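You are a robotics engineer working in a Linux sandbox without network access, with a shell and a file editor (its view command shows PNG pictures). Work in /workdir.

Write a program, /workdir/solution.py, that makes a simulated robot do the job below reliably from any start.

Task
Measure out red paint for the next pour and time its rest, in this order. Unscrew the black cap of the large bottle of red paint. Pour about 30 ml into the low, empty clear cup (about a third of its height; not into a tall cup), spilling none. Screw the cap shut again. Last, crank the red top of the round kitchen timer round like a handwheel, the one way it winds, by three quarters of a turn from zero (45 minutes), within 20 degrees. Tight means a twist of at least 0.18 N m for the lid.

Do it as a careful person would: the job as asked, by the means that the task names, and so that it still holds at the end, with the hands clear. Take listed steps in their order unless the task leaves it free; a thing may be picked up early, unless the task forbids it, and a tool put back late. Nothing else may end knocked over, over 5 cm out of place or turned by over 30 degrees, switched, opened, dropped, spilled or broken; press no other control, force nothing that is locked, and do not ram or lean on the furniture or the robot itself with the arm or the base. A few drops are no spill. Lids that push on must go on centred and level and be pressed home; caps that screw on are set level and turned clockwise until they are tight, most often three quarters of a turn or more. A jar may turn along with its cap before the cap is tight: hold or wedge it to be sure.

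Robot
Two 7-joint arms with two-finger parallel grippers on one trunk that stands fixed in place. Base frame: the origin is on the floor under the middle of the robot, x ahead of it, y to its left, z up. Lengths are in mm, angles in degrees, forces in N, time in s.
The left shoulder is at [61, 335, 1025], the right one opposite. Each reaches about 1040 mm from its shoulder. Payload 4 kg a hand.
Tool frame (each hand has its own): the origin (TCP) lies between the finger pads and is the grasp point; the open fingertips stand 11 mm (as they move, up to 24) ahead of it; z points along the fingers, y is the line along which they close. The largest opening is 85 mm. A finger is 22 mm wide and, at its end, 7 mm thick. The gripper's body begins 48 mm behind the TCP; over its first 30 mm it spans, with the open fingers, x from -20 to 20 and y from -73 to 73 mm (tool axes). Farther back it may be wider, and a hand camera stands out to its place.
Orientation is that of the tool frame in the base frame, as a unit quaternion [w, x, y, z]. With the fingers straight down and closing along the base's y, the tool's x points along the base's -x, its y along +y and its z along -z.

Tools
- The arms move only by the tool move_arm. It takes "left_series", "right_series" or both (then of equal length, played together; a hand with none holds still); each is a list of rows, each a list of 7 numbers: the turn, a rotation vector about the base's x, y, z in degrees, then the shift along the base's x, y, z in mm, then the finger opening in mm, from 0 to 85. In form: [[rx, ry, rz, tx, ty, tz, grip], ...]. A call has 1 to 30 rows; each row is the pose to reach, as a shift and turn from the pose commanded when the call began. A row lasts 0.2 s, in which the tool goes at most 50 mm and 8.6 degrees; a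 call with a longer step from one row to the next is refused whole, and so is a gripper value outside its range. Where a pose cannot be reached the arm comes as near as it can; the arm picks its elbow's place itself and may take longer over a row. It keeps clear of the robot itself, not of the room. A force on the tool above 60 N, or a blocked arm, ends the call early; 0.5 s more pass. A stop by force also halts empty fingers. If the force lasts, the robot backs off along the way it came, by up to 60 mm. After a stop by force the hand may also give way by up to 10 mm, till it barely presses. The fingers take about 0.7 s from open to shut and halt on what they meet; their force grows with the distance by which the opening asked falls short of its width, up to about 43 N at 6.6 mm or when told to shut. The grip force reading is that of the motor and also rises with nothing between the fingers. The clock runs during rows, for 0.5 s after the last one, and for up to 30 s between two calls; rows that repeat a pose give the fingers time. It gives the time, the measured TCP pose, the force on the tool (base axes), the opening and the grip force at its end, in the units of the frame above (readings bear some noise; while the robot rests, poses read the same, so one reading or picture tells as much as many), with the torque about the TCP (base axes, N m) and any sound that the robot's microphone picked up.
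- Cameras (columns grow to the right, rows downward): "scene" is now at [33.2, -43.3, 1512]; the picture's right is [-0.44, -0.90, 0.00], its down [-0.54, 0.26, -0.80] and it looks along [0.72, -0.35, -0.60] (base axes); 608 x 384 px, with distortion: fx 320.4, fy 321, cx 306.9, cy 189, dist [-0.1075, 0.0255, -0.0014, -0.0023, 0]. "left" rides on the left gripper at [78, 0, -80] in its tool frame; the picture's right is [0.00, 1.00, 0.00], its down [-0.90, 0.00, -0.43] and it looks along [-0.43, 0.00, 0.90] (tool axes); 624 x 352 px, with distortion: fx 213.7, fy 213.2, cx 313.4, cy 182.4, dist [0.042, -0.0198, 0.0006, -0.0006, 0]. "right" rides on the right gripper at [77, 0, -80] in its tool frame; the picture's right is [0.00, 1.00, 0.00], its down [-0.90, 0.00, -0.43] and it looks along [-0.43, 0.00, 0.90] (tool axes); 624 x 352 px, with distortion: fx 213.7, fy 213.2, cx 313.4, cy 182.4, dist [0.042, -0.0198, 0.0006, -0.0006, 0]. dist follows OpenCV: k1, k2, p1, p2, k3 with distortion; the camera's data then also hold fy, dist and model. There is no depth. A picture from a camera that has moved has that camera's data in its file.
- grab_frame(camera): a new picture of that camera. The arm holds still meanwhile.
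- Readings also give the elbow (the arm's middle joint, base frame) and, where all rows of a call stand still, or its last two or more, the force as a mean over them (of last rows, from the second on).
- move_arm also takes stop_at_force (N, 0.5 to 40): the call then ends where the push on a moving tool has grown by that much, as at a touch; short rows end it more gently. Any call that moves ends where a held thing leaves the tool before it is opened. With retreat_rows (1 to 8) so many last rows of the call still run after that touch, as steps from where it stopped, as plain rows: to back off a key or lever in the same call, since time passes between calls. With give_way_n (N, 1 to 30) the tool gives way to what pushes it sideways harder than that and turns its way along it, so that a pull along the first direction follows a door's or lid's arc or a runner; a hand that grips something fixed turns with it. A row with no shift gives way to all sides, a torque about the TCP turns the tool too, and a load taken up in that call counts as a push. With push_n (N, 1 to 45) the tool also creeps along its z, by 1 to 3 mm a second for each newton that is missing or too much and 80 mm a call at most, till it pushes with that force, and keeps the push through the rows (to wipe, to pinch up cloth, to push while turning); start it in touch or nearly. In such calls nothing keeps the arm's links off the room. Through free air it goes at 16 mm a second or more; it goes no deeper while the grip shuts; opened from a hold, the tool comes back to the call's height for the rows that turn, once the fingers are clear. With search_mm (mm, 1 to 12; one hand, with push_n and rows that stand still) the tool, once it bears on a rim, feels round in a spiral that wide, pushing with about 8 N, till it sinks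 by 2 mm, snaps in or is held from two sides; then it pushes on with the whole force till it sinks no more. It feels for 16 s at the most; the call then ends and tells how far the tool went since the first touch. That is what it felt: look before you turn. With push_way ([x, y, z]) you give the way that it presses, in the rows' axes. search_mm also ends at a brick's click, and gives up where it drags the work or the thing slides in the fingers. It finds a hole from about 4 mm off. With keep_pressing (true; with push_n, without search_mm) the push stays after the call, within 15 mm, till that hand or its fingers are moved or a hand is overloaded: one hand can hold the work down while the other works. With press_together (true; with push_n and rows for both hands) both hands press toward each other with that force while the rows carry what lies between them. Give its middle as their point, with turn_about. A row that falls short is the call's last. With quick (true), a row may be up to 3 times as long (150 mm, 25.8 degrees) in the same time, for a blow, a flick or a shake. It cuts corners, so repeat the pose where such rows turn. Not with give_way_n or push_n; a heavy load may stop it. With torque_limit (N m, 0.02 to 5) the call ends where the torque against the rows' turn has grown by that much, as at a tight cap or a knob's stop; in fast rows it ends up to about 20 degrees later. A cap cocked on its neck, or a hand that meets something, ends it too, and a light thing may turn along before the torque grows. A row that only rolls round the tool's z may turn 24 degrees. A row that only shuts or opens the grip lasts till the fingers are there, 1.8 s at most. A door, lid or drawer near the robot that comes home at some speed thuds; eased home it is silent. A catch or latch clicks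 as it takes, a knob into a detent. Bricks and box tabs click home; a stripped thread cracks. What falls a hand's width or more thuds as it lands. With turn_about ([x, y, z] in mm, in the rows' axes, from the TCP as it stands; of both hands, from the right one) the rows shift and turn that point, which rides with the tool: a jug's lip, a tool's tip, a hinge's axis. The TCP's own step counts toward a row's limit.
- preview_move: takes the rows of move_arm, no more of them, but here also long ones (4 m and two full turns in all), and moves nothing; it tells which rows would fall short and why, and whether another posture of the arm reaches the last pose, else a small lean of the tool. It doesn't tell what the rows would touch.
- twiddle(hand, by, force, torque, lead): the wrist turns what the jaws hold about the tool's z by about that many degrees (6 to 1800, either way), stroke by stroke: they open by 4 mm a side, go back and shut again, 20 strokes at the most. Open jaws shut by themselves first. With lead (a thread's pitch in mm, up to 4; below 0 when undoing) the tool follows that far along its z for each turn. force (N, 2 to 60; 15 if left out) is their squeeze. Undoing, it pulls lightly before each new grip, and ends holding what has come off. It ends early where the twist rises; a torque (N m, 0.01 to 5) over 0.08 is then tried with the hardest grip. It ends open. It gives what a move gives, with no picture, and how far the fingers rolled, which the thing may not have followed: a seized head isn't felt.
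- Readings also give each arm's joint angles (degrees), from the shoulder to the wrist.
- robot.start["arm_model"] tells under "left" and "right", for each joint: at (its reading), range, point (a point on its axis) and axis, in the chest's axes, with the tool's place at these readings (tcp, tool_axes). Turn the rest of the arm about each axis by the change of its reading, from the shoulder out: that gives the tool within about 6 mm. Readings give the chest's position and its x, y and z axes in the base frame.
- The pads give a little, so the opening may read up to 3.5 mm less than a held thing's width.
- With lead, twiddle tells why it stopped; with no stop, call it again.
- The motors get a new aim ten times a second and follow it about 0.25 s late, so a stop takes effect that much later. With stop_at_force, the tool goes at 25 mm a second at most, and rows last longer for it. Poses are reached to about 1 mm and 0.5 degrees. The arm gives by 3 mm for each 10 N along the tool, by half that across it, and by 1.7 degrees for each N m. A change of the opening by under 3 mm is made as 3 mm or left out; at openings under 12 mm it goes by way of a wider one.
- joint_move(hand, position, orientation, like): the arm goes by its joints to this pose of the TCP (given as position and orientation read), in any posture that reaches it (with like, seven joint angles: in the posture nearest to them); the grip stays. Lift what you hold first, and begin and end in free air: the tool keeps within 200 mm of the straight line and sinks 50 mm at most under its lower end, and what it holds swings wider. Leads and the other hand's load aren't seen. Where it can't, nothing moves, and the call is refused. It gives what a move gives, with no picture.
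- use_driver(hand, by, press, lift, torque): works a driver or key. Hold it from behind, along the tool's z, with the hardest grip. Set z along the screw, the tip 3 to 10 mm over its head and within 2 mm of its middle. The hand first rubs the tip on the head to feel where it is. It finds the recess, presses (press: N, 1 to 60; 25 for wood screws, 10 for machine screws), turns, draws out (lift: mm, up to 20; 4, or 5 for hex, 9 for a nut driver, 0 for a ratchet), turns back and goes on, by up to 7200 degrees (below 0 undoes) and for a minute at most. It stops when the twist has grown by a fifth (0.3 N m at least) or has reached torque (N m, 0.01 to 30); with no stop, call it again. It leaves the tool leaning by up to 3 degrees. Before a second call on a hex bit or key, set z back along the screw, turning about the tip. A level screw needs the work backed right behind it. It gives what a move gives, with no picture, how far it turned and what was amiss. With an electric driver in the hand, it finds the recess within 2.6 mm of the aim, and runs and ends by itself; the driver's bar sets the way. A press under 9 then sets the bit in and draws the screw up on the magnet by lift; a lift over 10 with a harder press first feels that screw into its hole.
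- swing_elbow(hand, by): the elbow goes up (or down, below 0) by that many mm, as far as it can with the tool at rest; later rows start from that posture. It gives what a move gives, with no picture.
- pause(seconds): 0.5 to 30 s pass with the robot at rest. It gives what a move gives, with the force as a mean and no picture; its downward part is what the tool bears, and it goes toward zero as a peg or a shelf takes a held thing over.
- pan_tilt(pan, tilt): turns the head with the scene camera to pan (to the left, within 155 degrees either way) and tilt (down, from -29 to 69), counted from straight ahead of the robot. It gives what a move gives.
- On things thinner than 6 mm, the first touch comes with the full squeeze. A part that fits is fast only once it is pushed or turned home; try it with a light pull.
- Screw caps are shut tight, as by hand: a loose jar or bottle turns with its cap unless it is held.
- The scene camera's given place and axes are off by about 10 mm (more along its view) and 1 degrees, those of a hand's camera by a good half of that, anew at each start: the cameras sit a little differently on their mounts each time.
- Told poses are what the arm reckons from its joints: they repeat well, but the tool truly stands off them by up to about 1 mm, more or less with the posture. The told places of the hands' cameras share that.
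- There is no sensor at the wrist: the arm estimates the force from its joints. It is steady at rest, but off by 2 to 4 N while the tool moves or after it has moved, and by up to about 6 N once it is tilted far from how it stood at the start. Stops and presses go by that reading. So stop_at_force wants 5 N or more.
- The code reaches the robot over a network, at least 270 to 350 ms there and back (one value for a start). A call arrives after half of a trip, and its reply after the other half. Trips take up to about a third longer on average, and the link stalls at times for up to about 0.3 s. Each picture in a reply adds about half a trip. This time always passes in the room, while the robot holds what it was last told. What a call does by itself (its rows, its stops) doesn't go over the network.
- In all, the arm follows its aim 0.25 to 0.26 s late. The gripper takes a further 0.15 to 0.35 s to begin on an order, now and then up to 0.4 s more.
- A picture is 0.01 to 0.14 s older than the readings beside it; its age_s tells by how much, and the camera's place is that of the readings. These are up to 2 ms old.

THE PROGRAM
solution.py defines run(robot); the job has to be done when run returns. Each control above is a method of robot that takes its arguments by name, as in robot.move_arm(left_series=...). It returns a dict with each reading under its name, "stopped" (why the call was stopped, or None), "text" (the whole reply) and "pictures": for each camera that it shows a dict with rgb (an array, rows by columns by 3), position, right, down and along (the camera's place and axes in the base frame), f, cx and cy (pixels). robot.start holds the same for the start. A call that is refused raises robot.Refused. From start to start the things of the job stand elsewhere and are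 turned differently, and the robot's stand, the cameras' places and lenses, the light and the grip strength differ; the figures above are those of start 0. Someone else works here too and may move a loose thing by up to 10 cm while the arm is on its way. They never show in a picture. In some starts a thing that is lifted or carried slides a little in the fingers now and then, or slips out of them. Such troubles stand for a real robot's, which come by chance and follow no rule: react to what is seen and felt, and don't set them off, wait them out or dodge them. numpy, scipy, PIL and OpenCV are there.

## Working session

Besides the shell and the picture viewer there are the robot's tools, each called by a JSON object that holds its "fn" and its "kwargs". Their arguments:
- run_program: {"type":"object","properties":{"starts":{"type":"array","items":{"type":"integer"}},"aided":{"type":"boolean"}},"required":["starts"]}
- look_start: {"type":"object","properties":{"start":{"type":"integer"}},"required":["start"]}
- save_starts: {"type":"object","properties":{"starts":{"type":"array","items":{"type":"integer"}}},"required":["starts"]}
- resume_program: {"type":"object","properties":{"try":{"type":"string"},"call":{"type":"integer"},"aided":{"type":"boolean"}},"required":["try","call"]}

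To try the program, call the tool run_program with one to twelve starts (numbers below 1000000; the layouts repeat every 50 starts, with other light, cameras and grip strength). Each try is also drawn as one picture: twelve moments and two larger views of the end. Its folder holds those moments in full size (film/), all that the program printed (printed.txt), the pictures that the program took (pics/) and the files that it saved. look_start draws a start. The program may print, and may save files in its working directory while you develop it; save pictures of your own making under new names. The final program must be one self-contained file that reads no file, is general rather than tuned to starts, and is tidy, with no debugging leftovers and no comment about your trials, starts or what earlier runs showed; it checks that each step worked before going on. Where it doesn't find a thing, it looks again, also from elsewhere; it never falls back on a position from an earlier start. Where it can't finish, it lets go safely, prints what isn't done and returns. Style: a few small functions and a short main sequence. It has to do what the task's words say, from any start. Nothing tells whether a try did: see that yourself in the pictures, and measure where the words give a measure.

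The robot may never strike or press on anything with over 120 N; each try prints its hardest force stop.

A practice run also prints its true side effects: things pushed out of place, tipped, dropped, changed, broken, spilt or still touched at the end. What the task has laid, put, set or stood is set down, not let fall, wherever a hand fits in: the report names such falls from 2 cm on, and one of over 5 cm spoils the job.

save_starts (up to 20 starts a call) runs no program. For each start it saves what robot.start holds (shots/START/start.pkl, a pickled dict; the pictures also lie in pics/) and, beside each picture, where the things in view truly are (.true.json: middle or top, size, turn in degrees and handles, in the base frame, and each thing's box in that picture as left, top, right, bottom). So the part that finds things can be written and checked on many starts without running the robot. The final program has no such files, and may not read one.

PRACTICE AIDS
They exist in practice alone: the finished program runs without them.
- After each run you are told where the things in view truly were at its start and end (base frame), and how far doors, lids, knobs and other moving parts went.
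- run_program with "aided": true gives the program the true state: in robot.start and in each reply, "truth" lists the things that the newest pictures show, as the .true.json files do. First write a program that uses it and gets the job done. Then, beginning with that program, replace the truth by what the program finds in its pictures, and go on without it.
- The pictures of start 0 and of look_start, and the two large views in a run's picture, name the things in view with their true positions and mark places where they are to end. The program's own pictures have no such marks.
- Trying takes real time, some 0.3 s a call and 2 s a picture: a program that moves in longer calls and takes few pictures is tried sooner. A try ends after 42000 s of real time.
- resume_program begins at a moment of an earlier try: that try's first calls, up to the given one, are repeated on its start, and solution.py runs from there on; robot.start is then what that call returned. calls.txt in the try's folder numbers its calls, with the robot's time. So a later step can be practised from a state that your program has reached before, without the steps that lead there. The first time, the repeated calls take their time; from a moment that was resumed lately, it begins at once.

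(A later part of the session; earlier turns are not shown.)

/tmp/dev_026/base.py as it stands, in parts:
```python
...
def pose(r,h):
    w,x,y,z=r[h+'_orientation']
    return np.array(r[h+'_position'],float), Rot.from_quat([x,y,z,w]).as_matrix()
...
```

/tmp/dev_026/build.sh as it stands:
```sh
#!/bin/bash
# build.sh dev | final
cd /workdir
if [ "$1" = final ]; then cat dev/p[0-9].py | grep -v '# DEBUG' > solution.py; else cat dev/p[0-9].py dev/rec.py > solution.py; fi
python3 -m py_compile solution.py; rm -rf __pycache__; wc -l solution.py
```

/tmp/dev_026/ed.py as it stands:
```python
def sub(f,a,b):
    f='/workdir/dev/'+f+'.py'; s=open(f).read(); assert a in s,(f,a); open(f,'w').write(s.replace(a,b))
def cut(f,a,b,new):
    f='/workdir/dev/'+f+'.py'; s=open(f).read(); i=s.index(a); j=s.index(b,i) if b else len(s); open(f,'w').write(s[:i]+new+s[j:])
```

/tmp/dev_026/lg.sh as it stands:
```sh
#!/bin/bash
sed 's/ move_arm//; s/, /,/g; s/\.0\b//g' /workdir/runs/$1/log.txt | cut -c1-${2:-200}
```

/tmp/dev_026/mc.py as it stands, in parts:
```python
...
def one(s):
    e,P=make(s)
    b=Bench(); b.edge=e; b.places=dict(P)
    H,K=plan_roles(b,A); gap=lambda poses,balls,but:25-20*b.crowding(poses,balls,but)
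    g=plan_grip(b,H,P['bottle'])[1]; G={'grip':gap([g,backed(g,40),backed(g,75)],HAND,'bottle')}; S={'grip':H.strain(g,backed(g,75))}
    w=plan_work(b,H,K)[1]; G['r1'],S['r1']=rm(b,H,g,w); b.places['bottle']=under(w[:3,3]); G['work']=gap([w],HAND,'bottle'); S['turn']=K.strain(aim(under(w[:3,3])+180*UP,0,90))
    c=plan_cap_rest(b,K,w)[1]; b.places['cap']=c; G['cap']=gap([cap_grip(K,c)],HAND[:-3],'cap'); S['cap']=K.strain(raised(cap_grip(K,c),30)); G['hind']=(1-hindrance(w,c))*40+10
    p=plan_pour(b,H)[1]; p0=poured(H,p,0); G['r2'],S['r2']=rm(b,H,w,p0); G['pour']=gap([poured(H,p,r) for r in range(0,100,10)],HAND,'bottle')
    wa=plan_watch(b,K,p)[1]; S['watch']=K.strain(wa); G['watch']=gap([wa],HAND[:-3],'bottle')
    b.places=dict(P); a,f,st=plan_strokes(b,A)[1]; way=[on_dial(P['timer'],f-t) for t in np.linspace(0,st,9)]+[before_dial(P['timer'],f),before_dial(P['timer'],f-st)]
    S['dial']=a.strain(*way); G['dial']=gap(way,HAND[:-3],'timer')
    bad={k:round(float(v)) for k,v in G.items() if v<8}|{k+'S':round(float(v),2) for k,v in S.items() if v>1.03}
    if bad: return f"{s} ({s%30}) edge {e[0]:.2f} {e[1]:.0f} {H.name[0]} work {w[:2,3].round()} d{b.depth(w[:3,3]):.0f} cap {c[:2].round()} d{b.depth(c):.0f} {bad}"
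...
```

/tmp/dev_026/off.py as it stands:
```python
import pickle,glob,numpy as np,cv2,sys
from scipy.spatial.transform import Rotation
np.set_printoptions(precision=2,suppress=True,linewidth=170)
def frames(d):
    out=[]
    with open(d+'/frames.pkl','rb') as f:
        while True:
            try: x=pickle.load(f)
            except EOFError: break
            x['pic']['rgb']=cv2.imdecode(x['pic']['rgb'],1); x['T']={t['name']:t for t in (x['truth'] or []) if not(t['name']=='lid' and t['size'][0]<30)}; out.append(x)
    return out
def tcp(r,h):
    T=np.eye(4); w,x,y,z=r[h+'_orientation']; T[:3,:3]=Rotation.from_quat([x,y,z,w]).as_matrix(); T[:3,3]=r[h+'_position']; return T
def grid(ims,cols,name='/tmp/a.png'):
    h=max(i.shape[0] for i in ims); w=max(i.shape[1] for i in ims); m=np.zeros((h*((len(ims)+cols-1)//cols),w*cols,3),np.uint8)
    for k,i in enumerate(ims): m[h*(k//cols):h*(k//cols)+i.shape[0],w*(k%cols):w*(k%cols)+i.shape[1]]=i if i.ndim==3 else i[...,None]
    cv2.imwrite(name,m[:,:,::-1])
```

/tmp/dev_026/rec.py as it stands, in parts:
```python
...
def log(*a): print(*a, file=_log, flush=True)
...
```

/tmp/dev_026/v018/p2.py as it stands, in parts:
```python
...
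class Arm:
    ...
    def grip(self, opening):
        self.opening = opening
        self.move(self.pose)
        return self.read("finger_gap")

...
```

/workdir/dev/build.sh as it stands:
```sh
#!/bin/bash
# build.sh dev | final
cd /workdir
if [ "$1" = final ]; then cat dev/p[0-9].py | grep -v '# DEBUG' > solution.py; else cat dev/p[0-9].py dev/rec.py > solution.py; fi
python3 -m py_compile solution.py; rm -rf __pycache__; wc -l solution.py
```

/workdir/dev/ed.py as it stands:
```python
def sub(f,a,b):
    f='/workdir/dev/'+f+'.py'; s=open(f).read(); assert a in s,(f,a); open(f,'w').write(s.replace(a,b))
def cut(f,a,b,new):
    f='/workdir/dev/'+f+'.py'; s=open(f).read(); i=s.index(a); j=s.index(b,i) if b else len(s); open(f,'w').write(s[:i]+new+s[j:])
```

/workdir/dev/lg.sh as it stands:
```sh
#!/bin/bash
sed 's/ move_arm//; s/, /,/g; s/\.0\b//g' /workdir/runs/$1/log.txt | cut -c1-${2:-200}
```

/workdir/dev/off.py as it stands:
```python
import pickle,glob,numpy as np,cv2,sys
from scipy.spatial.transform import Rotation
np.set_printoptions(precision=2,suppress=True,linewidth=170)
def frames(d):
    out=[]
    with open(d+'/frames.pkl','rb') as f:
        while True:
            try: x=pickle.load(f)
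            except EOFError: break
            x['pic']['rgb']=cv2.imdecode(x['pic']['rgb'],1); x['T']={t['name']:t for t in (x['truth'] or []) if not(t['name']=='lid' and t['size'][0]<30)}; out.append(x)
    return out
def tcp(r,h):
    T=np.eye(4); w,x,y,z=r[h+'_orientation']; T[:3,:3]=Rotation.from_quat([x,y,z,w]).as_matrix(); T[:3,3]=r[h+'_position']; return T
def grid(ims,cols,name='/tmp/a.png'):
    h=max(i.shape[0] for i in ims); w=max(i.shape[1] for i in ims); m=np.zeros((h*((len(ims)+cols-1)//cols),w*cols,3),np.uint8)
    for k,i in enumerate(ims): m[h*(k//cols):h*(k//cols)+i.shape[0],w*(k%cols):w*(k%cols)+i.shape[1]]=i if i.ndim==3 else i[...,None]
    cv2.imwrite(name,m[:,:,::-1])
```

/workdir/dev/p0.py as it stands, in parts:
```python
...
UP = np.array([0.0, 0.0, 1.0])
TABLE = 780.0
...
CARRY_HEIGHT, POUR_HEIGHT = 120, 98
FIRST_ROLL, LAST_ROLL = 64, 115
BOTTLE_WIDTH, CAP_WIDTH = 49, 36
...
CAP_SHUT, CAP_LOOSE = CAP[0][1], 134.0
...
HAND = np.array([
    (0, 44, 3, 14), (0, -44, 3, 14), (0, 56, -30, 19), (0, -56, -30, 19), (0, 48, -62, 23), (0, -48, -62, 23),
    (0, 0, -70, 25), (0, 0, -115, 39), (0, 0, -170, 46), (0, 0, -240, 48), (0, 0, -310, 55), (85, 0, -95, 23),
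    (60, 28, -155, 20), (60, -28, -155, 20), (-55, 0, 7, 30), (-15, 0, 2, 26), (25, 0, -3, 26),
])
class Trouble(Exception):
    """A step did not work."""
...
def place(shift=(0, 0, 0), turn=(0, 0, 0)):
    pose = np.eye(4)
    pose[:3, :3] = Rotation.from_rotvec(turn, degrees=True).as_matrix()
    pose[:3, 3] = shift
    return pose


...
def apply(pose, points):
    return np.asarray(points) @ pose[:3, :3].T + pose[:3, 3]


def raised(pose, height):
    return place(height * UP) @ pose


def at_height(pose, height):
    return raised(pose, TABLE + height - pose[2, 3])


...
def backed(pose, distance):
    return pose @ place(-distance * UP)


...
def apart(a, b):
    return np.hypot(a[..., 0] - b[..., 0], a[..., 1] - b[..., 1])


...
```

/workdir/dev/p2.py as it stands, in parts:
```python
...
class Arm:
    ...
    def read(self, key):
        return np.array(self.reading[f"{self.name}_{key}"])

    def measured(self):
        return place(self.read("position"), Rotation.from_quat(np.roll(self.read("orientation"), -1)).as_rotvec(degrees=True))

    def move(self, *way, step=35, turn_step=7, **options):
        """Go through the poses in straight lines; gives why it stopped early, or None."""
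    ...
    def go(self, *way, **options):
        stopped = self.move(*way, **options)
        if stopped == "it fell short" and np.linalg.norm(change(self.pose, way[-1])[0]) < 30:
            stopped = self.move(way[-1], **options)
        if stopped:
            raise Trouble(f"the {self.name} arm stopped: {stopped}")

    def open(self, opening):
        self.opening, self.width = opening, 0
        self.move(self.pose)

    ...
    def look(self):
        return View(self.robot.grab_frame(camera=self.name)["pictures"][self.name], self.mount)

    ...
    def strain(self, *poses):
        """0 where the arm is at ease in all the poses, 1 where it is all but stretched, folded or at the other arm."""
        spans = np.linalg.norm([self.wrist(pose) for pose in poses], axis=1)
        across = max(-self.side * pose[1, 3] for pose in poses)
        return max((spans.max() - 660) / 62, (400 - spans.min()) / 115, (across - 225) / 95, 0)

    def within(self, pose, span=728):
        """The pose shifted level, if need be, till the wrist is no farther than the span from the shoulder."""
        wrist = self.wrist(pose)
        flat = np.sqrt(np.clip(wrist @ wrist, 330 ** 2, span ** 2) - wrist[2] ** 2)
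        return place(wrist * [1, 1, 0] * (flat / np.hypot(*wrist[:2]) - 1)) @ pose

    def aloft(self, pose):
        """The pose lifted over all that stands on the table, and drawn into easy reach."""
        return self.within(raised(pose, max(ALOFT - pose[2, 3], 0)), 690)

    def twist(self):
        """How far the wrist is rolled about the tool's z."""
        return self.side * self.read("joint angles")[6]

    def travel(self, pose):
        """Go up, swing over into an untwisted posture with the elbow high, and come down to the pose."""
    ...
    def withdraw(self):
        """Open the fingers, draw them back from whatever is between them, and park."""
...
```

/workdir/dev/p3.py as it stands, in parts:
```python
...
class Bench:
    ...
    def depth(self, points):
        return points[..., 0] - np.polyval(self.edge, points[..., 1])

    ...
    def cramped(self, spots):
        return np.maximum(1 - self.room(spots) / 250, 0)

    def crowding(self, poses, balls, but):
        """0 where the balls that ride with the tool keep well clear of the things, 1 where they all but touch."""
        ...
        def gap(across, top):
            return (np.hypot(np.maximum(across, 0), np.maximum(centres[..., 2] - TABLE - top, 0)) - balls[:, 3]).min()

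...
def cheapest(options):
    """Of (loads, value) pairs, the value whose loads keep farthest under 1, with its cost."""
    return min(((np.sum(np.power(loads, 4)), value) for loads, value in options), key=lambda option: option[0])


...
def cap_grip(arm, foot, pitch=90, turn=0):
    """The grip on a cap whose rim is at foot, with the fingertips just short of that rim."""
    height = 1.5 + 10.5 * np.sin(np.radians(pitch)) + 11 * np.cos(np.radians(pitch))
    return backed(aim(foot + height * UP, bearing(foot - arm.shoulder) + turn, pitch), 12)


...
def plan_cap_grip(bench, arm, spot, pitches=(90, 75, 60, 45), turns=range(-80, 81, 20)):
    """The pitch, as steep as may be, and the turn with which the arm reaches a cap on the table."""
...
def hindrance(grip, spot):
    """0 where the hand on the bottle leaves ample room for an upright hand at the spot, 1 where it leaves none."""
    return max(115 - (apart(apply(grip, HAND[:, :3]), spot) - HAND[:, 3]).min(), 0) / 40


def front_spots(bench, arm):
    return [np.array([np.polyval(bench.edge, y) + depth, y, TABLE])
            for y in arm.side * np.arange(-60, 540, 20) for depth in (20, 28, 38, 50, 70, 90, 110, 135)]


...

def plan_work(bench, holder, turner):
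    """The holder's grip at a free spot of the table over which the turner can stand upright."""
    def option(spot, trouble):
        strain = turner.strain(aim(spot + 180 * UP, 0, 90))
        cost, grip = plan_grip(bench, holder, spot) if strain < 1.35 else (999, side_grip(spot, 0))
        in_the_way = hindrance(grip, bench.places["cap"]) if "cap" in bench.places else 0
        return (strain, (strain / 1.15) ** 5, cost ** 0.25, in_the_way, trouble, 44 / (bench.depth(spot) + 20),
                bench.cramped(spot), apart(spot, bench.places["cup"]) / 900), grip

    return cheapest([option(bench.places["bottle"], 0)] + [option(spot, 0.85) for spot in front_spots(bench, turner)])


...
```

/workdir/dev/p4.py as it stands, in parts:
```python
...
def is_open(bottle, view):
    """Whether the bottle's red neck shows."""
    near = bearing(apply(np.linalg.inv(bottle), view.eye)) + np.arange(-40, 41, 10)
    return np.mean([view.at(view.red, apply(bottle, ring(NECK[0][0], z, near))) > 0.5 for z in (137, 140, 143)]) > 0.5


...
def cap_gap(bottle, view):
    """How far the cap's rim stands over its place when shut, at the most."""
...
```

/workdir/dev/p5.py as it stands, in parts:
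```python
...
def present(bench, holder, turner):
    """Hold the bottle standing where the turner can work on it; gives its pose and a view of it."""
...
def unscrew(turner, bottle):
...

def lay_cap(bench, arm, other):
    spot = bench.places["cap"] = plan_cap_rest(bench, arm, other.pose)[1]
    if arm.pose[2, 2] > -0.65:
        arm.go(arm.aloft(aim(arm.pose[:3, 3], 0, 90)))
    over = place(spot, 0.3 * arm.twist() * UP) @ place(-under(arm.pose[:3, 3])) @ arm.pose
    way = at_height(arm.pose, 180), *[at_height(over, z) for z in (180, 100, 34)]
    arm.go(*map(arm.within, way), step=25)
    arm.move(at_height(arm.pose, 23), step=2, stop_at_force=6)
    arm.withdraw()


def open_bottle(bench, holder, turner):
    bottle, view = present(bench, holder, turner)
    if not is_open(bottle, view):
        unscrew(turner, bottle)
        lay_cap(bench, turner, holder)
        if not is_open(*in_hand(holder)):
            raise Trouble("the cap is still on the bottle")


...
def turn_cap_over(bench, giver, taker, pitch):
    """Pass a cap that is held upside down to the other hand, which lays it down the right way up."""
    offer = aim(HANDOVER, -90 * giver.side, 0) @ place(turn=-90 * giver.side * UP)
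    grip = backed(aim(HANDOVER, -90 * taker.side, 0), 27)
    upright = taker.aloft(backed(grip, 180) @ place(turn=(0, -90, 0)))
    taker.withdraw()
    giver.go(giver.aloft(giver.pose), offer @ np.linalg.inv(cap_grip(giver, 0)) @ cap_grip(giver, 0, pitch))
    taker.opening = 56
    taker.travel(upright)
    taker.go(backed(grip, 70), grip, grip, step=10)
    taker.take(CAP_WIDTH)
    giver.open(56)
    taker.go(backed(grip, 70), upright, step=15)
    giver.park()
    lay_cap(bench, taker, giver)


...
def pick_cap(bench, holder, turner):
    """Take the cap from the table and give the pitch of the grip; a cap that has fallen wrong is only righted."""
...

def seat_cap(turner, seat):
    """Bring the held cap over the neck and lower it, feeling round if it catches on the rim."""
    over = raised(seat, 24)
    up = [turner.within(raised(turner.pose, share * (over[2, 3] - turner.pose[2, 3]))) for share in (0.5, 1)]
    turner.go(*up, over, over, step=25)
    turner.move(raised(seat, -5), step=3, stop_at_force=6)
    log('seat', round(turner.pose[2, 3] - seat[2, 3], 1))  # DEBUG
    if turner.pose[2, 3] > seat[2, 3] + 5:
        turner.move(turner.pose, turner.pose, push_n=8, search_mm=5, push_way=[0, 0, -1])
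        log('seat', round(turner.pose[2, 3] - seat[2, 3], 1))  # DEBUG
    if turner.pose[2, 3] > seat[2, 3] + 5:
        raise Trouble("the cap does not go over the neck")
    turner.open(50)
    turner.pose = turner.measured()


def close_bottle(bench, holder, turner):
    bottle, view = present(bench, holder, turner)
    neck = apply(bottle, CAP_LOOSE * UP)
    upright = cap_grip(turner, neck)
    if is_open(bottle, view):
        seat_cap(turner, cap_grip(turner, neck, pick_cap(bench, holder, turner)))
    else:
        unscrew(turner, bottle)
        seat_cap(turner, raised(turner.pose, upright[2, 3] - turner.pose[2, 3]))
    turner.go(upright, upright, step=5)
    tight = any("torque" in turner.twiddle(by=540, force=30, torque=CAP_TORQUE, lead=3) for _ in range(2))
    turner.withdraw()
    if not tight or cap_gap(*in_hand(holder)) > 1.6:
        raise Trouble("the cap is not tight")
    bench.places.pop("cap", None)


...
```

View /tmp/a.png

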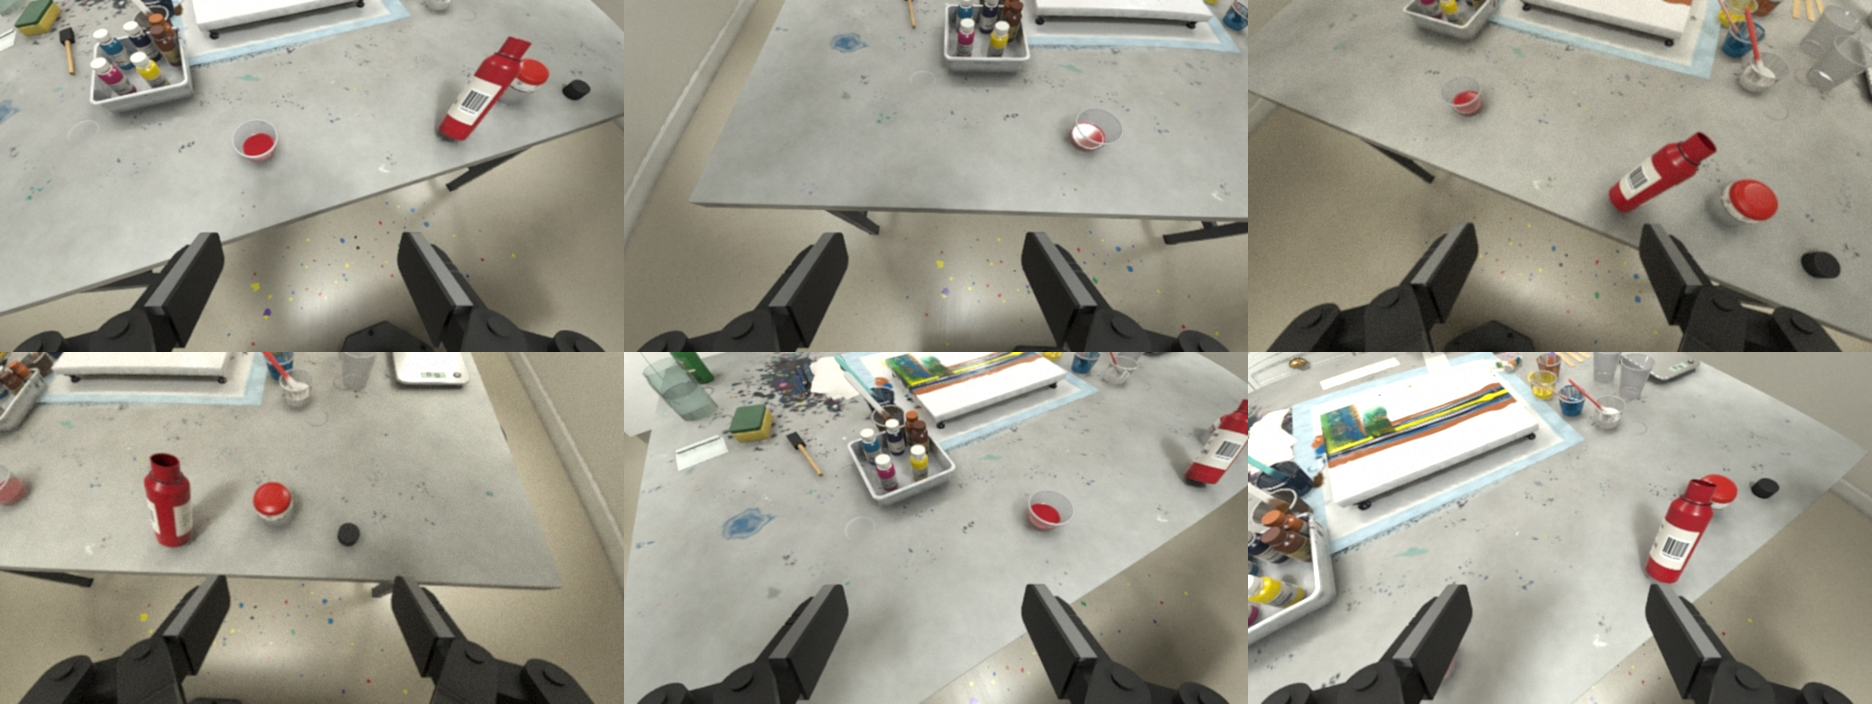

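```bash
cd /workdir; mkdir -p dev/v040 && cp dev/p?.py dev/v040/; time python3 dev/mc.py 90 > /tmp/mc_old.txt; python3 - <<'E'
import sys; sys.path.insert(0,'dev')
from ed import *
sub('p0','''FIRST_ROLL, LAST_ROLL''','''CAP_CARRY, REST_PITCH = 196, 75
FIRST_ROLL, LAST_ROLL''')
cut('p3','def front_spots','def plan_work','''def front_spots(bench, arm, depths):
    return [np.array([np.polyval(bench.edge, y) + depth, y, TABLE]) for y in arm.side * np.arange(-60, 540, 20) for depth in depths]


def plan_cap_rest(bench, turner, grip):
    """A spot for the cap well in from the table's edge, beside the bottle and clear of the other hand at grip."""
    bottle = bench.places["bottle"]

    def option(spot):
        rest = cap_grip(turner, spot, REST_PITCH)
        return (turner.strain(raised(rest, 90)), bench.crowding([rest], HAND[:-3], "cap"), hindrance(grip, spot),
                110 / (bench.depth(spot) + 20), bench.cramped(spot), bench.cramped(np.linspace(bottle, spot)).max(),
                apart(spot, bottle) / 350, *(100 / (apart(spot, bench.places[name]) + 1) for name in ("bottle", "cup", "timer"))), spot

    return cheapest(option(spot) for spot in front_spots(bench, turner, range(50, 180, 20)))


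''')
sub('p3','''    return cheapest([option(bench.places["bottle"], 0)] + [option(spot, 0.85) for spot in front_spots(bench, turner)])''',
'''    others = front_spots(bench, turner, (20, 28, 38, 50, 70, 90, 110, 135))
    return cheapest([option(bench.places["bottle"], 0)] + [option(spot, 0.85) for spot in others])''')
cut('p5','def lay_cap','def open_bottle','''def lay_cap(bench, arm, other):
    """Lay the held cap aside; it is carried high enough to clear the neck even if it slides in the fingers."""
    spot = bench.places["cap"] = plan_cap_rest(bench, arm, other.pose)[1]
    over, rest = (cap_grip(arm, spot, pitch) @ place(turn=0.7 * arm.twist() * UP) for pitch in (REST_PITCH - 10, REST_PITCH))
    height = max(arm.pose[2, 3] - TABLE, CAP_CARRY)
    arm.go(arm.within(at_height(arm.pose, height)), at_height(over, height), raised(rest, 22), step=25)
    arm.move(rest, step=3, stop_at_force=6)
    arm.withdraw()


''')
sub('p5','''    upright = taker.aloft(backed(grip, 180) @ place(turn=(0, -90, 0)))
''','')
sub('p5','''    taker.travel(upright)
''','''    taker.travel(taker.aloft(backed(grip, 180) @ place(turn=(0, -90, 0))))
''')
sub('p5','''    taker.go(backed(grip, 70), upright, step=15)
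''','''    taker.go(backed(grip, 120), step=15)
''')
cut('p5','def seat_cap','    turner.go(upright, upright, step=5)','''def seat_cap(turner, seat):
    """Bring the held cap over the neck and lower it, feeling round if it catches on the rim."""
    over = turner.within(at_height(seat, CAP_CARRY))
    up = [turner.within(raised(turner.pose, share * (over[2, 3] - turner.pose[2, 3]))) for share in (0.5, 1)]
    turner.go(*up, over, over, step=25)
    turner.move(raised(seat, 24), raised(seat, -5), step=3, stop_at_force=6)
    log('seat', round(turner.pose[2, 3] - seat[2, 3], 1))  # DEBUG
    if turner.pose[2, 3] > seat[2, 3] + 5:
        turner.move(turner.pose, turner.pose, push_n=8, search_mm=5, push_way=[0, 0, -1])
        log('seat', round(turner.pose[2, 3] - seat[2, 3], 1))  # DEBUG


def close_bottle(bench, holder, turner):
    bottle, view = present(bench, holder, turner)
    neck = apply(bottle, CAP_LOOSE * UP)
    upright = cap_grip(turner, neck)
    if is_open(bottle, view):
        seat_cap(turner, cap_grip(turner, neck, pick_cap(bench, holder, turner)))
    else:
        unscrew(turner, bottle)
        seat_cap(turner, raised(turner.pose, upright[2, 3] - turner.pose[2, 3]))
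    if cap_gap(bottle, holder.look()) > 9:
        raise Trouble("the cap does not go over the neck")
    turner.open(50)
    turner.pose = turner.measured()
''')
s=open('dev/mc.py').read()
s=s.replace("gap([cap_grip(K,c)],HAND[:-3],'cap'); S['cap']=K.strain(raised(cap_grip(K,c),30))","gap([cap_grip(K,c,75)@place(turn=t*UP) for t in (0,-110)],HAND[:-3],'cap'); S['cap']=K.strain(raised(cap_grip(K,c,75),60),at_height(cap_grip(K,c,65),196)); G['depth']=b.depth(c)-100")
open('dev/mc.py','w').write(s)
E
python3 dev/mc.py 90 > /tmp/mc_new.txt; cat /tmp/mc_old.txt; echo; cat /tmp/mc_new.txt
```

```text
3 (3) edge 0.05 662 l work [ 698. -260.] d50 cap [ 683. -520.] d50 {'grip': 7}
18 (18) edge -0.08 632 r work [675. 293.] d68 cap [701. 480.] d110 {'r2': -6}
20 (20) edge 0.12 648 l work [ 706. -260.] d90 cap [690. -60.] d50 {'r2': -1}
34 (4) edge -0.12 679 l work [ 736. -240.] d28 cap [ 762. -380.] d38 {'turnS': 1.03}
48 (18) edge -0.03 651 r work [712. 253.] d68 cap [729. 420.] d90 {'r2': -4}
78 (18) edge -0.02 683 r work [716. 260.] d38 cap [725. 440.] d50 {'r2': -13}
85 (25) edge -0.11 638 r work [700. 260.] d90 cap [725. 440.] d135 {'gripS': 1.1}

3 (3) edge 0.05 662 l work [ 698. -260.] d50 cap [ 816. -300.] d170 {'grip': 7, 'cap': -8}
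6 (6) edge 0.10 640 l work [ 675. -160.] d50 cap [ 789. -220.] d170 {'cap': -6}
9 (9) edge 0.09 642 l work [ 710. -260.] d90 cap [ 780. -380.] d170 {'cap': -8}
18 (18) edge -0.08 632 r work [675. 293.] d68 cap [763. 460.] d170 {'r2': -6}
27 (27) edge 0.04 680 l work [ 721. -260.] d50 cap [ 839. -320.] d170 {'cap': -7}
28 (28) edge 0.04 596 l work [ 695. -240.] d110 cap [ 751. -340.] d170 {'cap': -23}
29 (29) edge 0.10 646 l work [ 710. -260.] d90 cap [ 780. -360.] d170 {'cap': -23}
34 (4) edge -0.12 679 l work [ 736. -240.] d28 cap [ 832. -360.] d110 {'turnS': 1.03}
37 (7) edge 0.05 657 l work [ 715. -260.] d70 cap [ 811. -340.] d170 {'cap': -8}
39 (9) edge 0.00 645 l work [ 715. -260.] d70 cap [ 815. -340.] d170 {'cap': -5}
48 (18) edge -0.03 651 r work [712. 253.] d68 cap [789. 420.] d150 {'r2': -4}
57 (27) edge 0.04 638 l work [ 697. -240.] d70 cap [ 793. -340.] d170 {'cap': -4}
65 (5) edge -0.11 643 l work [ 698. -160.] d38 cap [729.  40.] d90 {'depth': -10}
66 (6) edge 0.10 661 l work [ 694. -160.] d50 cap [ 806. -240.] d170 {'cap': -2}
69 (9) edge 0.02 644 l work [ 709. -260.] d70 cap [ 807. -340.] d170 {'cap': -6}
78 (18) edge -0.02 683 r work [716. 260.] d38 cap [805. 420.] d130 {'r2': -13}
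85 (25) edge -0.11 638 r work [700. 260.] d90 cap [760. 440.] d170 {'gripS': 1.1}
87 (27) edge 0.02 670 l work [ 716. -260.] d50 cap [ 835. -300.] d170 {'cap': -8}
real	0m40.608s
user	1m20.250s
sys	0m0.059s
```

```bash
cd /workdir; python3 - <<'E'
import sys; sys.path.insert(0,'dev')
from ed import *
sub('p3','''        rest = cap_grip(turner, spot, REST_PITCH)
        return (turner.strain(raised(rest, 90)), bench.crowding([rest], HAND[:-3], "cap"), hindrance(grip, spot),''',
'''        rolled = [cap_grip(turner, spot, REST_PITCH) @ place(turn=roll * UP) for roll in range(0, 360, 60)]
        return (turner.strain(raised(rolled[0], 90)), bench.crowding(rolled, HAND[:-3], "cap"), hindrance(grip, spot),''')
s=open('dev/mc.py').read()
s=s.replace("G['depth']=b.depth(c)-100","G['depth']=b.depth(c)-110; pt=plan_cap_grip(b,K,c); S['pick']=pt[0]**.25-.15")
open('dev/mc.py','w').write(s)
E
time python3 dev/mc.py 150
```

```text
3 (3) edge 0.05 662 l work [ 698. -260.] d50 cap [751. -20.] d90 {'grip': 7, 'depth': -20}
5 (5) edge -0.07 688 l work [ 730. -220.] d28 cap [ 825. -420.] d110 {'depth': 0}
8 (8) edge 0.08 678 r work [724. 240.] d28 cap [816. 380.] d110 {'depth': 0}
18 (18) edge -0.08 632 r work [675. 293.] d68 cap [763. 460.] d170 {'r2': -6}
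23 (23) edge 0.12 676 l work [ 715. -260.] d70 cap [776. -80.] d110 {'depth': 0}
28 (28) edge 0.04 596 l work [ 695. -240.] d110 cap [762. -80.] d170 {'cap': 7}
29 (29) edge 0.10 646 l work [ 710. -260.] d90 cap [722.  60.] d70 {'depth': -40}
34 (4) edge -0.12 679 l work [ 736. -240.] d28 cap [ 834. -380.] d110 {'depth': 0, 'turnS': 1.03}
35 (5) edge -0.04 637 l work [ 694. -180.] d50 cap [747.   0.] d110 {'depth': 0}
37 (7) edge 0.05 657 l work [ 715. -260.] d70 cap [ 821. -140.] d170 {'pickS': 1.04}
39 (9) edge 0.00 645 l work [ 715. -260.] d70 cap [755. -80.] d110 {'depth': 0, 'r2': 1}
48 (18) edge -0.03 651 r work [712. 253.] d68 cap [789. 420.] d150 {'r2': -4}
50 (20) edge 0.07 675 l work [ 707. -260.] d50 cap [ 778. -100.] d110 {'depth': 0}
55 (25) edge 0.08 679 r work [728. 260.] d28 cap [821. 400.] d110 {'depth': 0}
57 (27) edge 0.04 638 l work [ 697. -240.] d70 cap [ 792. -360.] d170 {'cap': 8}
58 (28) edge -0.05 680 l work [ 730. -260.] d38 cap [ 794. -100.] d110 {'depth': 0}
59 (29) edge 0.02 674 l work [ 719. -260.] d50 cap [ 782. -100.] d110 {'depth': 0}
63 (3) edge 0.01 691 r work [733. 260.] d38 cap [807. 420.] d110 {'depth': 0}
65 (5) edge -0.11 643 l work [ 698. -160.] d38 cap [729.  40.] d90 {'depth': -20}
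69 (9) edge 0.02 644 l work [ 709. -260.] d70 cap [752. -80.] d110 {'depth': 0}
78 (18) edge -0.02 683 r work [716. 260.] d38 cap [805. 420.] d130 {'r2': -13}
84 (24) edge 0.06 682 l work [ 717. -260.] d50 cap [ 786. -100.] d110 {'depth': 0}
85 (25) edge -0.11 638 r work [700. 260.] d90 cap [760. 440.] d170 {'gripS': 1.1}
87 (27) edge 0.02 670 l work [ 716. -260.] d50 cap [ 818. -140.] d150 {'r2': 7}
89 (29) edge 0.02 669 l work [ 714. -260.] d50 cap [ 777. -100.] d110 {'depth': 0}
91 (1) edge -0.05 683 l work [ 734. -260.] d38 cap [ 815. -420.] d110 {'depth': 0}
95 (5) edge 0.01 683 l work [ 719. -240.] d38 cap [773. -60.] d90 {'depth': -20}
98 (8) edge 0.11 677 r work [730. 240.] d28 cap [827. 380.] d110 {'depth': 0}
99 (9) edge 0.00 648 l work [ 717. -260.] d70 cap [758. -80.] d110 {'depth': 0, 'r2': 3}
105 (15) edge 0.03 691 l work [ 721. -260.] d38 cap [779. -60.] d90 {'depth': -20}
108 (18) edge 0.09 654 r work [713. 240.] d38 cap [817. 380.] d130 {'r2': -9}
112 (22) edge -0.09 676 l work [ 728. -260.] d28 cap [ 823. -400.] d110 {'depth': 0}
117 (27) edge 0.09 606 l work [ 695. -240.] d110 cap [ 742. -380.] d170 {'cap': 8}
125 (5) edge 0.08 640 l work [ 690. -240.] d70 cap [747. -40.] d110 {'depth': 0}
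132 (12) edge -0.09 672 l work [ 732. -260.] d38 cap [ 818. -420.] d110 {'depth': 0}
138 (18) edge 0.02 670 r work [713. 260.] d38 cap [807. 420.] d130 {'r2': -11}
146 (26) edge 0.07 629 l work [ 687. -160.] d70 cap [739.   0.] d110 {'depth': 0}
real	1m12.648s
user	2m24.091s
sys	0m0.077s
```

```bash
cd /workdir; dev/build.sh dev; cat > dev/capsum.sh <<'E'
#!/bin/bash
for d in "$@"; do echo "== $(basename $d)"; /workdir/dev/lg.sh $(basename $d) 400 | grep -E "^(seat|cap_gap|hollow|TROUBLE|REFUSED|poured|loose_cap)" | sed -E 's/loose_cap \[[^]]*\] (\[[^]]*\]) \[([0-9.]+).*/cap \1 \2/; s/poured ([0-9]+).*/ml \1/' | tr '\n' ';'; echo; done
E
chmod +x dev/capsum.sh
```

```text
1110 solution.py
```

{"fn": "run_program", "kwargs": {"starts": [74,75,54,56,63,64,65,53,79,55], "aided": true}}

```text
start 74: the program ran to its end; ended at 470 s after 206 calls; force stops 0; side effects: none; picture: runs/041_start74/film.png
truly, at the start (base frame, mm): large paint bottle middle [853.0, -10.0, 854.0], turned 102.0 degrees; clean paint cup middle [740.0, 150.0, 802.0], turned 98.0 degrees; dial middle [697.0, -354.0, 828.0], turned to 0.0 degrees (shut 0.0, open 355.0); kitchen timer middle [697.0, -354.0, 797.0], turned 143.0 degrees
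truly, at the end (base frame, mm): large paint bottle middle [854.0, -10.0, 854.0], turned 111.0 degrees; clean paint cup middle [740.0, 150.0, 802.0], turned 98.0 degrees; dial middle [698.0, -355.0, 828.0], turned to 268.8 degrees (shut 0.0, open 355.0); kitchen timer middle [698.0, -355.0, 797.0], turned 142.0 degrees
truly, parts that move: dial turns from 0 (shut) to 355 (open) degrees: 0 at the start, 0 to 271.1 on the way, 268.8 at the end
The cup holds about 32 ml.

start 75: the program ran to its end; ended at 495 s after 219 calls; force stops 0; side effects: none; picture: runs/041_start75/film.png
truly, at the start (base frame, mm): large paint bottle middle [877.0, 180.0, 854.0], turned -139.0 degrees; clean paint cup middle [882.0, -265.0, 802.0], turned -44.0 degrees; dial middle [694.0, -227.0, 828.0], turned to 0.0 degrees (shut 0.0, open 355.0); kitchen timer middle [694.0, -227.0, 797.0], turned -103.0 degrees
truly, at the end (base frame, mm): large paint bottle middle [878.0, 182.0, 854.0], turned -133.0 degrees; clean paint cup middle [882.0, -265.0, 802.0], turned -44.0 degrees; dial middle [694.0, -228.0, 828.0], turned to 268.8 degrees (shut 0.0, open 355.0); kitchen timer middle [694.0, -228.0, 797.0], turned -104.0 degrees; lid middle [878.0, 182.0, 921.0], turned -112.0 degrees
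truly, parts that move: dial turns from 0 (shut) to 355 (open) degrees: 0 at the start, 0 to 271.2 on the way, 268.8 at the end
The cup holds about 30 ml.

start 54: the program ran to its end; ended at 569 s after 273 calls; force stops 0; side effects: none; picture: runs/041_start54/film.png
truly, at the start (base frame, mm): large paint bottle middle [785.0, 298.0, 854.0], turned 133.0 degrees; clean paint cup middle [712.0, -46.0, 802.0], turned -66.0 degrees; dial middle [851.0, -211.0, 828.0], turned to 0.0 degrees (shut 0.0, open 355.0); lid middle [785.0, 298.0, 921.0], turned 133.0 degrees
truly, at the end (base frame, mm): large paint bottle middle [785.0, 299.0, 854.0], turned 131.0 degrees; clean paint cup middle [712.0, -46.0, 802.0], turned -66.0 degrees; dial middle [854.0, -213.0, 828.0], turned to 270.0 degrees (shut 0.0, open 355.0); lid middle [785.0, 299.0, 921.0], turned 147.0 degrees
truly, parts that move: dial turns from 0 (shut) to 355 (open) degrees: 0 at the start, 0 to 271.7 on the way, 270 at the end; kitchen scale tare button slides from 0 (shut) to 2 (open) mm: -0 at the start, -0 to -0 on the way, -0 at the end
Trying to unscrew the cap: the bottle has slid in the fingers.
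Trying to pour the paint: the bottle has slid in the fingers.
The cup holds about 28 ml.

start 56: the program ran to its end; ended at 633 s after 287 calls; force stops 0; side effects: none; picture: runs/041_start56/film.png
truly, at the start (base frame, mm): large paint bottle middle [809.0, 36.0, 854.0], turned -171.0 degrees; clean paint cup middle [800.0, -67.0, 802.0], turned -53.0 degrees; dial middle [665.0, -268.0, 828.0], turned to 0.0 degrees (shut 0.0, open 355.0); kitchen timer middle [665.0, -268.0, 797.0], turned -134.0 degrees; lid middle [809.0, 36.0, 921.0], turned -171.0 degrees
truly, at the end (base frame, mm): large paint bottle middle [811.0, 35.0, 854.0], turned -157.0 degrees; clean paint cup middle [800.0, -67.0, 802.0], turned -53.0 degrees; dial middle [666.0, -269.0, 828.0], turned to 271.3 degrees (shut 0.0, open 355.0); kitchen timer middle [666.0, -269.0, 797.0], turned -134.0 degrees
truly, parts that move: dial turns from 0 (shut) to 355 (open) degrees: 0 at the start, 0 to 273.7 on the way, 271.3 at the end
Trying to unscrew the cap: the bottle has slid in the fingers.
The cup holds about 32 ml.
Trying to screw the cap shut: the right hand lost what it held.

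start 63: the program ran to its end; ended at 1795 s after 818 calls; force stops 0; side effects: stock crimson/cap on the floor; picture: runs/041_start63/film.png
truly, at the start (base frame, mm): large paint bottle middle [708.0, 282.0, 854.0], turned -24.0 degrees; clean paint cup middle [772.0, 103.0, 802.0], turned 6.0 degrees; dial middle [862.0, -23.0, 828.0], turned to 0.0 degrees (shut 0.0, open 355.0); lid middle [708.0, 282.0, 921.0], turned -24.0 degrees
truly, at the end (base frame, mm): large paint bottle middle [711.0, 285.0, 854.0], turned -32.0 degrees; clean paint cup middle [772.0, 103.0, 802.0], turned 6.0 degrees; dial middle [862.0, -23.0, 828.0], turned to 0.0 degrees (shut 0.0, open 355.0); lid middle [909.0, 478.0, 850.0], turned -70.0 degrees; lid middle [909.0, 544.0, 850.0], turned -110.0 degrees; small paint bottle middle [909.0, 478.0, 820.0], turned -70.0 degrees
truly, parts that move: dial turns from 0 (shut) to 355 (open) degrees: 0 at the start, 0 to 0 on the way, 0 at the end
Trying to pour the paint: the bottle has slid in the fingers.
The cup holds about 29 ml.
Trying to screw the cap shut: the left hand lost what it held.
Trying to screw the cap shut: the cap is no longer where it was.
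Trying to screw the cap shut: the cap is no longer where it was.
Trying to screw the cap shut: the cap is no longer where it was.
Trying to screw the cap shut: the cap is no longer where it was.
Trying to screw the cap shut: the cap is no longer where it was.
Trying to screw the cap shut: the cap is no longer where it was.
Trying to screw the cap shut: the cap is no longer where it was.
Trying to screw the cap shut: the cap is no longer where it was.
Trying to screw the cap shut: the cap is no longer where it was.
Trying to screw the cap shut: the cap is no longer where it was.
Trying to screw the cap shut: the cap is no longer where it was.
Trying to screw the cap shut: the cap is no longer where it was.
Trying to screw the cap shut: the cap is no longer where it was.
Not done: screw the cap shut, put the bottle back, wind the timer

start 64: the program ran to its end; ended at 490 s after 217 calls; force stops 0; side effects: none; picture: runs/041_start64/film.png
truly, at the start (base frame, mm): large paint bottle middle [728.0, 216.0, 854.0], turned -20.0 degrees; clean paint cup middle [867.0, 35.0, 802.0], turned -62.0 degrees; dial middle [675.0, -106.0, 828.0], turned to 0.0 degrees (shut 0.0, open 355.0); lid middle [728.0, 216.0, 921.0], turned -20.0 degrees; kitchen timer middle [675.0, -106.0, 797.0], turned 75.0 degrees
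truly, at the end (base frame, mm): large paint bottle middle [729.0, 215.0, 854.0], turned -15.0 degrees; clean paint cup middle [867.0, 35.0, 802.0], turned -62.0 degrees; dial middle [676.0, -107.0, 828.0], turned to 274.2 degrees (shut 0.0, open 355.0); lid middle [729.0, 215.0, 921.0], turned 8.0 degrees; kitchen timer middle [676.0, -107.0, 797.0], turned 75.0 degrees
truly, parts that move: dial turns from 0 (shut) to 355 (open) degrees: 0 at the start, 0 to 276.8 on the way, 274.2 at the end
The cup holds about 30 ml.

start 65: the program ran to its end; ended at 489 s after 222 calls; force stops 0; side effects: none; picture: runs/041_start65/film.png
truly, at the start (base frame, mm): large paint bottle middle [633.0, 154.0, 854.0], turned -47.0 degrees; clean paint cup middle [770.0, -163.0, 802.0], turned 24.0 degrees; dial middle [713.0, -407.0, 828.0], turned to 0.0 degrees (shut 0.0, open 355.0); lid middle [633.0, 154.0, 921.0], turned -47.0 degrees
truly, at the end (base frame, mm): large paint bottle middle [633.0, 154.0, 854.0], turned -35.0 degrees; clean paint cup middle [770.0, -163.0, 802.0], turned 24.0 degrees; dial middle [711.0, -409.0, 828.0], turned to 276.0 degrees (shut 0.0, open 355.0); kitchen timer middle [711.0, -409.0, 797.0], turned -6.0 degrees; lid middle [633.0, 154.0, 921.0], turned -11.0 degrees
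truly, parts that move: dial turns from 0 (shut) to 355 (open) degrees: 0 at the start, 0 to 277.8 on the way, 276 at the end
The cup holds about 30 ml.

start 53: the program ran to its end; ended at 530 s after 254 calls; force stops 0; side effects: none; picture: runs/041_start53/film.png
truly, at the start (base frame, mm): large paint bottle middle [833.0, -159.0, 854.0], turned 3.0 degrees; clean paint cup middle [747.0, -153.0, 802.0], turned 98.0 degrees; dial middle [780.0, -439.0, 828.0], turned to 0.0 degrees (shut 0.0, open 355.0); kitchen timer middle [780.0, -439.0, 797.0], turned -12.0 degrees
truly, at the end (base frame, mm): large paint bottle middle [833.0, -158.0, 854.0], turned 2.0 degrees; clean paint cup middle [747.0, -153.0, 802.0], turned 98.0 degrees; dial middle [780.0, -439.0, 828.0], turned to 276.5 degrees (shut 0.0, open 355.0); kitchen timer middle [780.0, -439.0, 797.0], turned -12.0 degrees; lid middle [833.0, -158.0, 921.0], turned -18.0 degrees
truly, parts that move: dial turns from 0 (shut) to 355 (open) degrees: 0 at the start, 0 to 278.3 on the way, 276.5 at the end
Trying to unscrew the cap: the bottle has slid in the fingers.
The cup holds about 30 ml.

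start 79: the program ran to its end; ended at 485 s after 226 calls; force stops 0; side effects: none; picture: runs/041_start79/film.png
truly, at the start (base frame, mm): large paint bottle middle [864.0, 176.0, 854.0], turned 165.0 degrees; clean paint cup middle [799.0, -37.0, 802.0], turned 20.0 degrees; dial middle [706.0, -442.0, 828.0], turned to 0.0 degrees (shut 0.0, open 355.0)
truly, at the end (base frame, mm): large paint bottle middle [861.0, 178.0, 854.0], turned 158.0 degrees; clean paint cup middle [799.0, -37.0, 802.0], turned 20.0 degrees; dial middle [706.0, -442.0, 828.0], turned to 273.0 degrees (shut 0.0, open 355.0); kitchen timer middle [706.0, -442.0, 797.0], turned 85.0 degrees; lid middle [861.0, 178.0, 921.0], turned -179.0 degrees
truly, parts that move: dial turns from 0 (shut) to 355 (open) degrees: 0 at the start, 0 to 275.1 on the way, 273 at the end
The cup holds about 32 ml.

start 55: the program ran to its end; ended at 526 s after 240 calls; force stops 0; side effects: none; picture: runs/041_start55/film.png
truly, at the start (base frame, mm): large paint bottle middle [904.0, 416.0, 854.0], turned -49.0 degrees; clean paint cup middle [918.0, -35.0, 802.0], turned 51.0 degrees; dial middle [802.0, -258.0, 828.0], turned to 0.0 degrees (shut 0.0, open 355.0)
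truly, at the end (base frame, mm): large paint bottle middle [901.0, 414.0, 854.0], turned -56.0 degrees; clean paint cup middle [918.0, -35.0, 802.0], turned 51.0 degrees; dial middle [810.0, -256.0, 828.0], turned to 267.7 degrees (shut 0.0, open 355.0); lid middle [901.0, 414.0, 921.0], turned -34.0 degrees; kitchen timer middle [810.0, -256.0, 797.0], turned -100.0 degrees
truly, parts that move: dial turns from 0 (shut) to 355 (open) degrees: 0 at the start, 0 to 269.6 on the way, 267.7 at the end
The cup holds about 32 ml.
```

```bash
cd /workdir; dev/capsum.sh runs/041* | cut -c1-420; for s in 63 56; do dev/lg.sh 041_start$s 290 | grep -B7 -A3 -E "TROUBLE.*(lost)" | grep -vE "park|^mount"; done
```

```text
== 041_start53
TROUBLE unscrew the cap the bottle has slid in the fingers;ml 29;cap [ 725.2 -520.7] 0.99;hollow [33. 45.] 163;seat 13.8;seat 0.2;cap_gap [0.5 3.5 0.5];cap_gap [0.2 0.  0. ];
== 041_start54
TROUBLE unscrew the cap the bottle has slid in the fingers;TROUBLE pour the paint the bottle has slid in the fingers;ml 27;cap [ 794.2 -419.1] 0.99;hollow [69. 79.] 162;seat -0.3;cap_gap [ 2.7 -0.4  0.1];cap_gap [ 0.  -0.1 -0.1];
== 041_start55
ml 31;cap [ 833.2 -420.8] 0.98;hollow [70. 82.] 168;seat 14.5;seat -0.3;cap_gap [3.2 3.2 3.2];cap_gap [0.3 0.2 0.4];
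== 041_start56
TROUBLE unscrew the cap the bottle has slid in the fingers;ml 31;cap [ 783.6 -359.8] 0.99;hollow [70. 84.] 185;TROUBLE screw the cap shut the right hand lost what it held;cap [ 811.9 -362. ] 0.99;hollow [75. 92.] 182;seat 13.5;seat -0.5;cap_gap [-0.5  0.2 -0.8];cap_gap [0.2 0.  0. ];
== 041_start63
TROUBLE pour the paint the bottle has slid in the fingers;ml 28;cap [745.  461.9] 0.99;hollow [75. 87.] 153;TROUBLE screw the cap shut the left hand lost what it held;cap [752.7 435.3] 0.16;cap [749.8 435.7] 0.12;TROUBLE screw the cap shut the cap is no longer where it was;cap [752.3 435.9] 0.13;cap [750.1 436.2] 0.12;TROUBLE screw the cap shut the cap is no longer where it was;cap [753.  434.9] 0.14;cap [750.1 435.3
== 041_start64
ml 30;cap [ 786.2 -439.2] 0.98;hollow [67. 80.] 163;seat 13.9;seat -0.6;cap_gap [3.  2.9 2.9];cap_gap [ 0.1 -0.1 -0.1];
== 041_start65
ml 29;cap [775.9 400.6] 0.98;hollow [62. 73.] 147;seat -1.8;cap_gap [3.1 3.1 0.9];cap_gap [ 0.1  0.  -0.1];
== 041_start74
ml 31;cap [749.6 -38.2] 0.99;hollow [71. 87.] 177;seat 13.4;seat -0.8;cap_gap [-0.7  0.  -1. ];cap_gap [ 0.  -0.1  0. ];
== 041_start75
ml 30;cap [825.6 382. ] 0.96;hollow [62. 78.] 170;seat 12.8;seat -1.6;cap_gap [ 3.3 -0.5  3. ];cap_gap [0.2 0.1 0.1];
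== 041_start79
ml 31;cap [726.7  62.6] 0.96;hollow [57. 87.] 186;seat 14;seat 0.2;cap_gap [0.3 2.7 0.1];cap_gap [0.3 0.2 0.3];
#153 t=303.7 close_bottle>pick_cap>take left p=[744.8,461.8,804.2] F=[0.6,-1.1,-2.3] T=[0.26,0.16,0.03] gap=36 J=[-8,68,11,35,-10,78,4] 
#153   truth lid [745,462,791] y-78 t0 
#154 t=306.1 close_bottle>pick_cap left p=[745.4,461.8,843.6] F=[-1.1,0.8,-2.1] T=[-0.16,-0.04,-0.03] gap=36 J=[-8,66,11,31,-10,83,4] 
#154   truth large p [710,284,854] y-31 t0 ; lid [746,462,830] y-78 t0 
hollow [75. 87.] 153
#155 t=309.1 close_bottle>seat_cap left p=[718.5,370.4,975.8] F=[0.7,0.6,-2.6] T=[0.06,0.12,0.12] gap=0 J=[-1,55,10,31,-8,94,3] heard: thud / stopped in row 11 (left hand): the held thing left the tool; the commanded pose is now the measured one
#155   truth lid [597,340,798] y69 t90 
TROUBLE screw the cap shut the left hand lost what it held
#156 t=310.6 let_go>withdraw>open left p=[718.5,370.4,975.6] F=[1.4,0,-2.3] T=[0.14,0.25,0.11] gap=24.7 J=[-1,55,10,31,-8,94,3] heard: thud,thud
#157 t=312.1 let_go>withdraw left p=[718.4,370.4,1003.2] F=[1,0.5,-2.4] T=[-0.13,0.18,0.09] gap=24.7 J=[-2,56,10,24,-8,100,3] 
#164 t=308.3 close_bottle>pick_cap>take right p=[780.5,-359.4,806.4] F=[-0.7,0.5,0.5] T=[-0.01,0.08,0.09] gap=35.7 J=[4,59,17,58,-19,50,11] 
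#164   truth lid [784,-360,791] y97 t0 
#165 t=310.6 close_bottle>pick_cap right p=[780.9,-359.7,845.9] F=[0.7,-0.7,-0.3] T=[0.11,0.25,-0.03] gap=35.7 J=[5,56,17,56,-18,55,10] 
#165   truth lid [784,-360,830] y97 t0 
hollow [70. 84.] 185
#166 t=312.1 close_bottle>seat_cap right p=[780.1,-359.4,911.6] F=[-0.9,-0.2,0.6] T=[0.03,0.07,0.03] gap=0 J=[4,53,18,51,-17,63,8] stopped in row 4 (right hand): the held thing left the tool; the commanded pose is now the measured one
#166   truth lid [812,-363,790] y97 t0 
TROUBLE screw the cap shut the right hand lost what it held
#167 t=313.5 let_go>withdraw>open right p=[780.3,-359.2,912] F=[-0.9,-0.2,0.4] T=[0.03,0.07,0.03] gap=24.9 J=[4,53,18,51,-17,63,8] 
#168 t=314.9 let_go>withdraw right p=[779.3,-360.2,942.1] F=[-0.3,0.3,-0.4] T=[-0.02,-0.09,-0.07] gap=24.9 J=[4,52,18,48,-16,68,8] 
```

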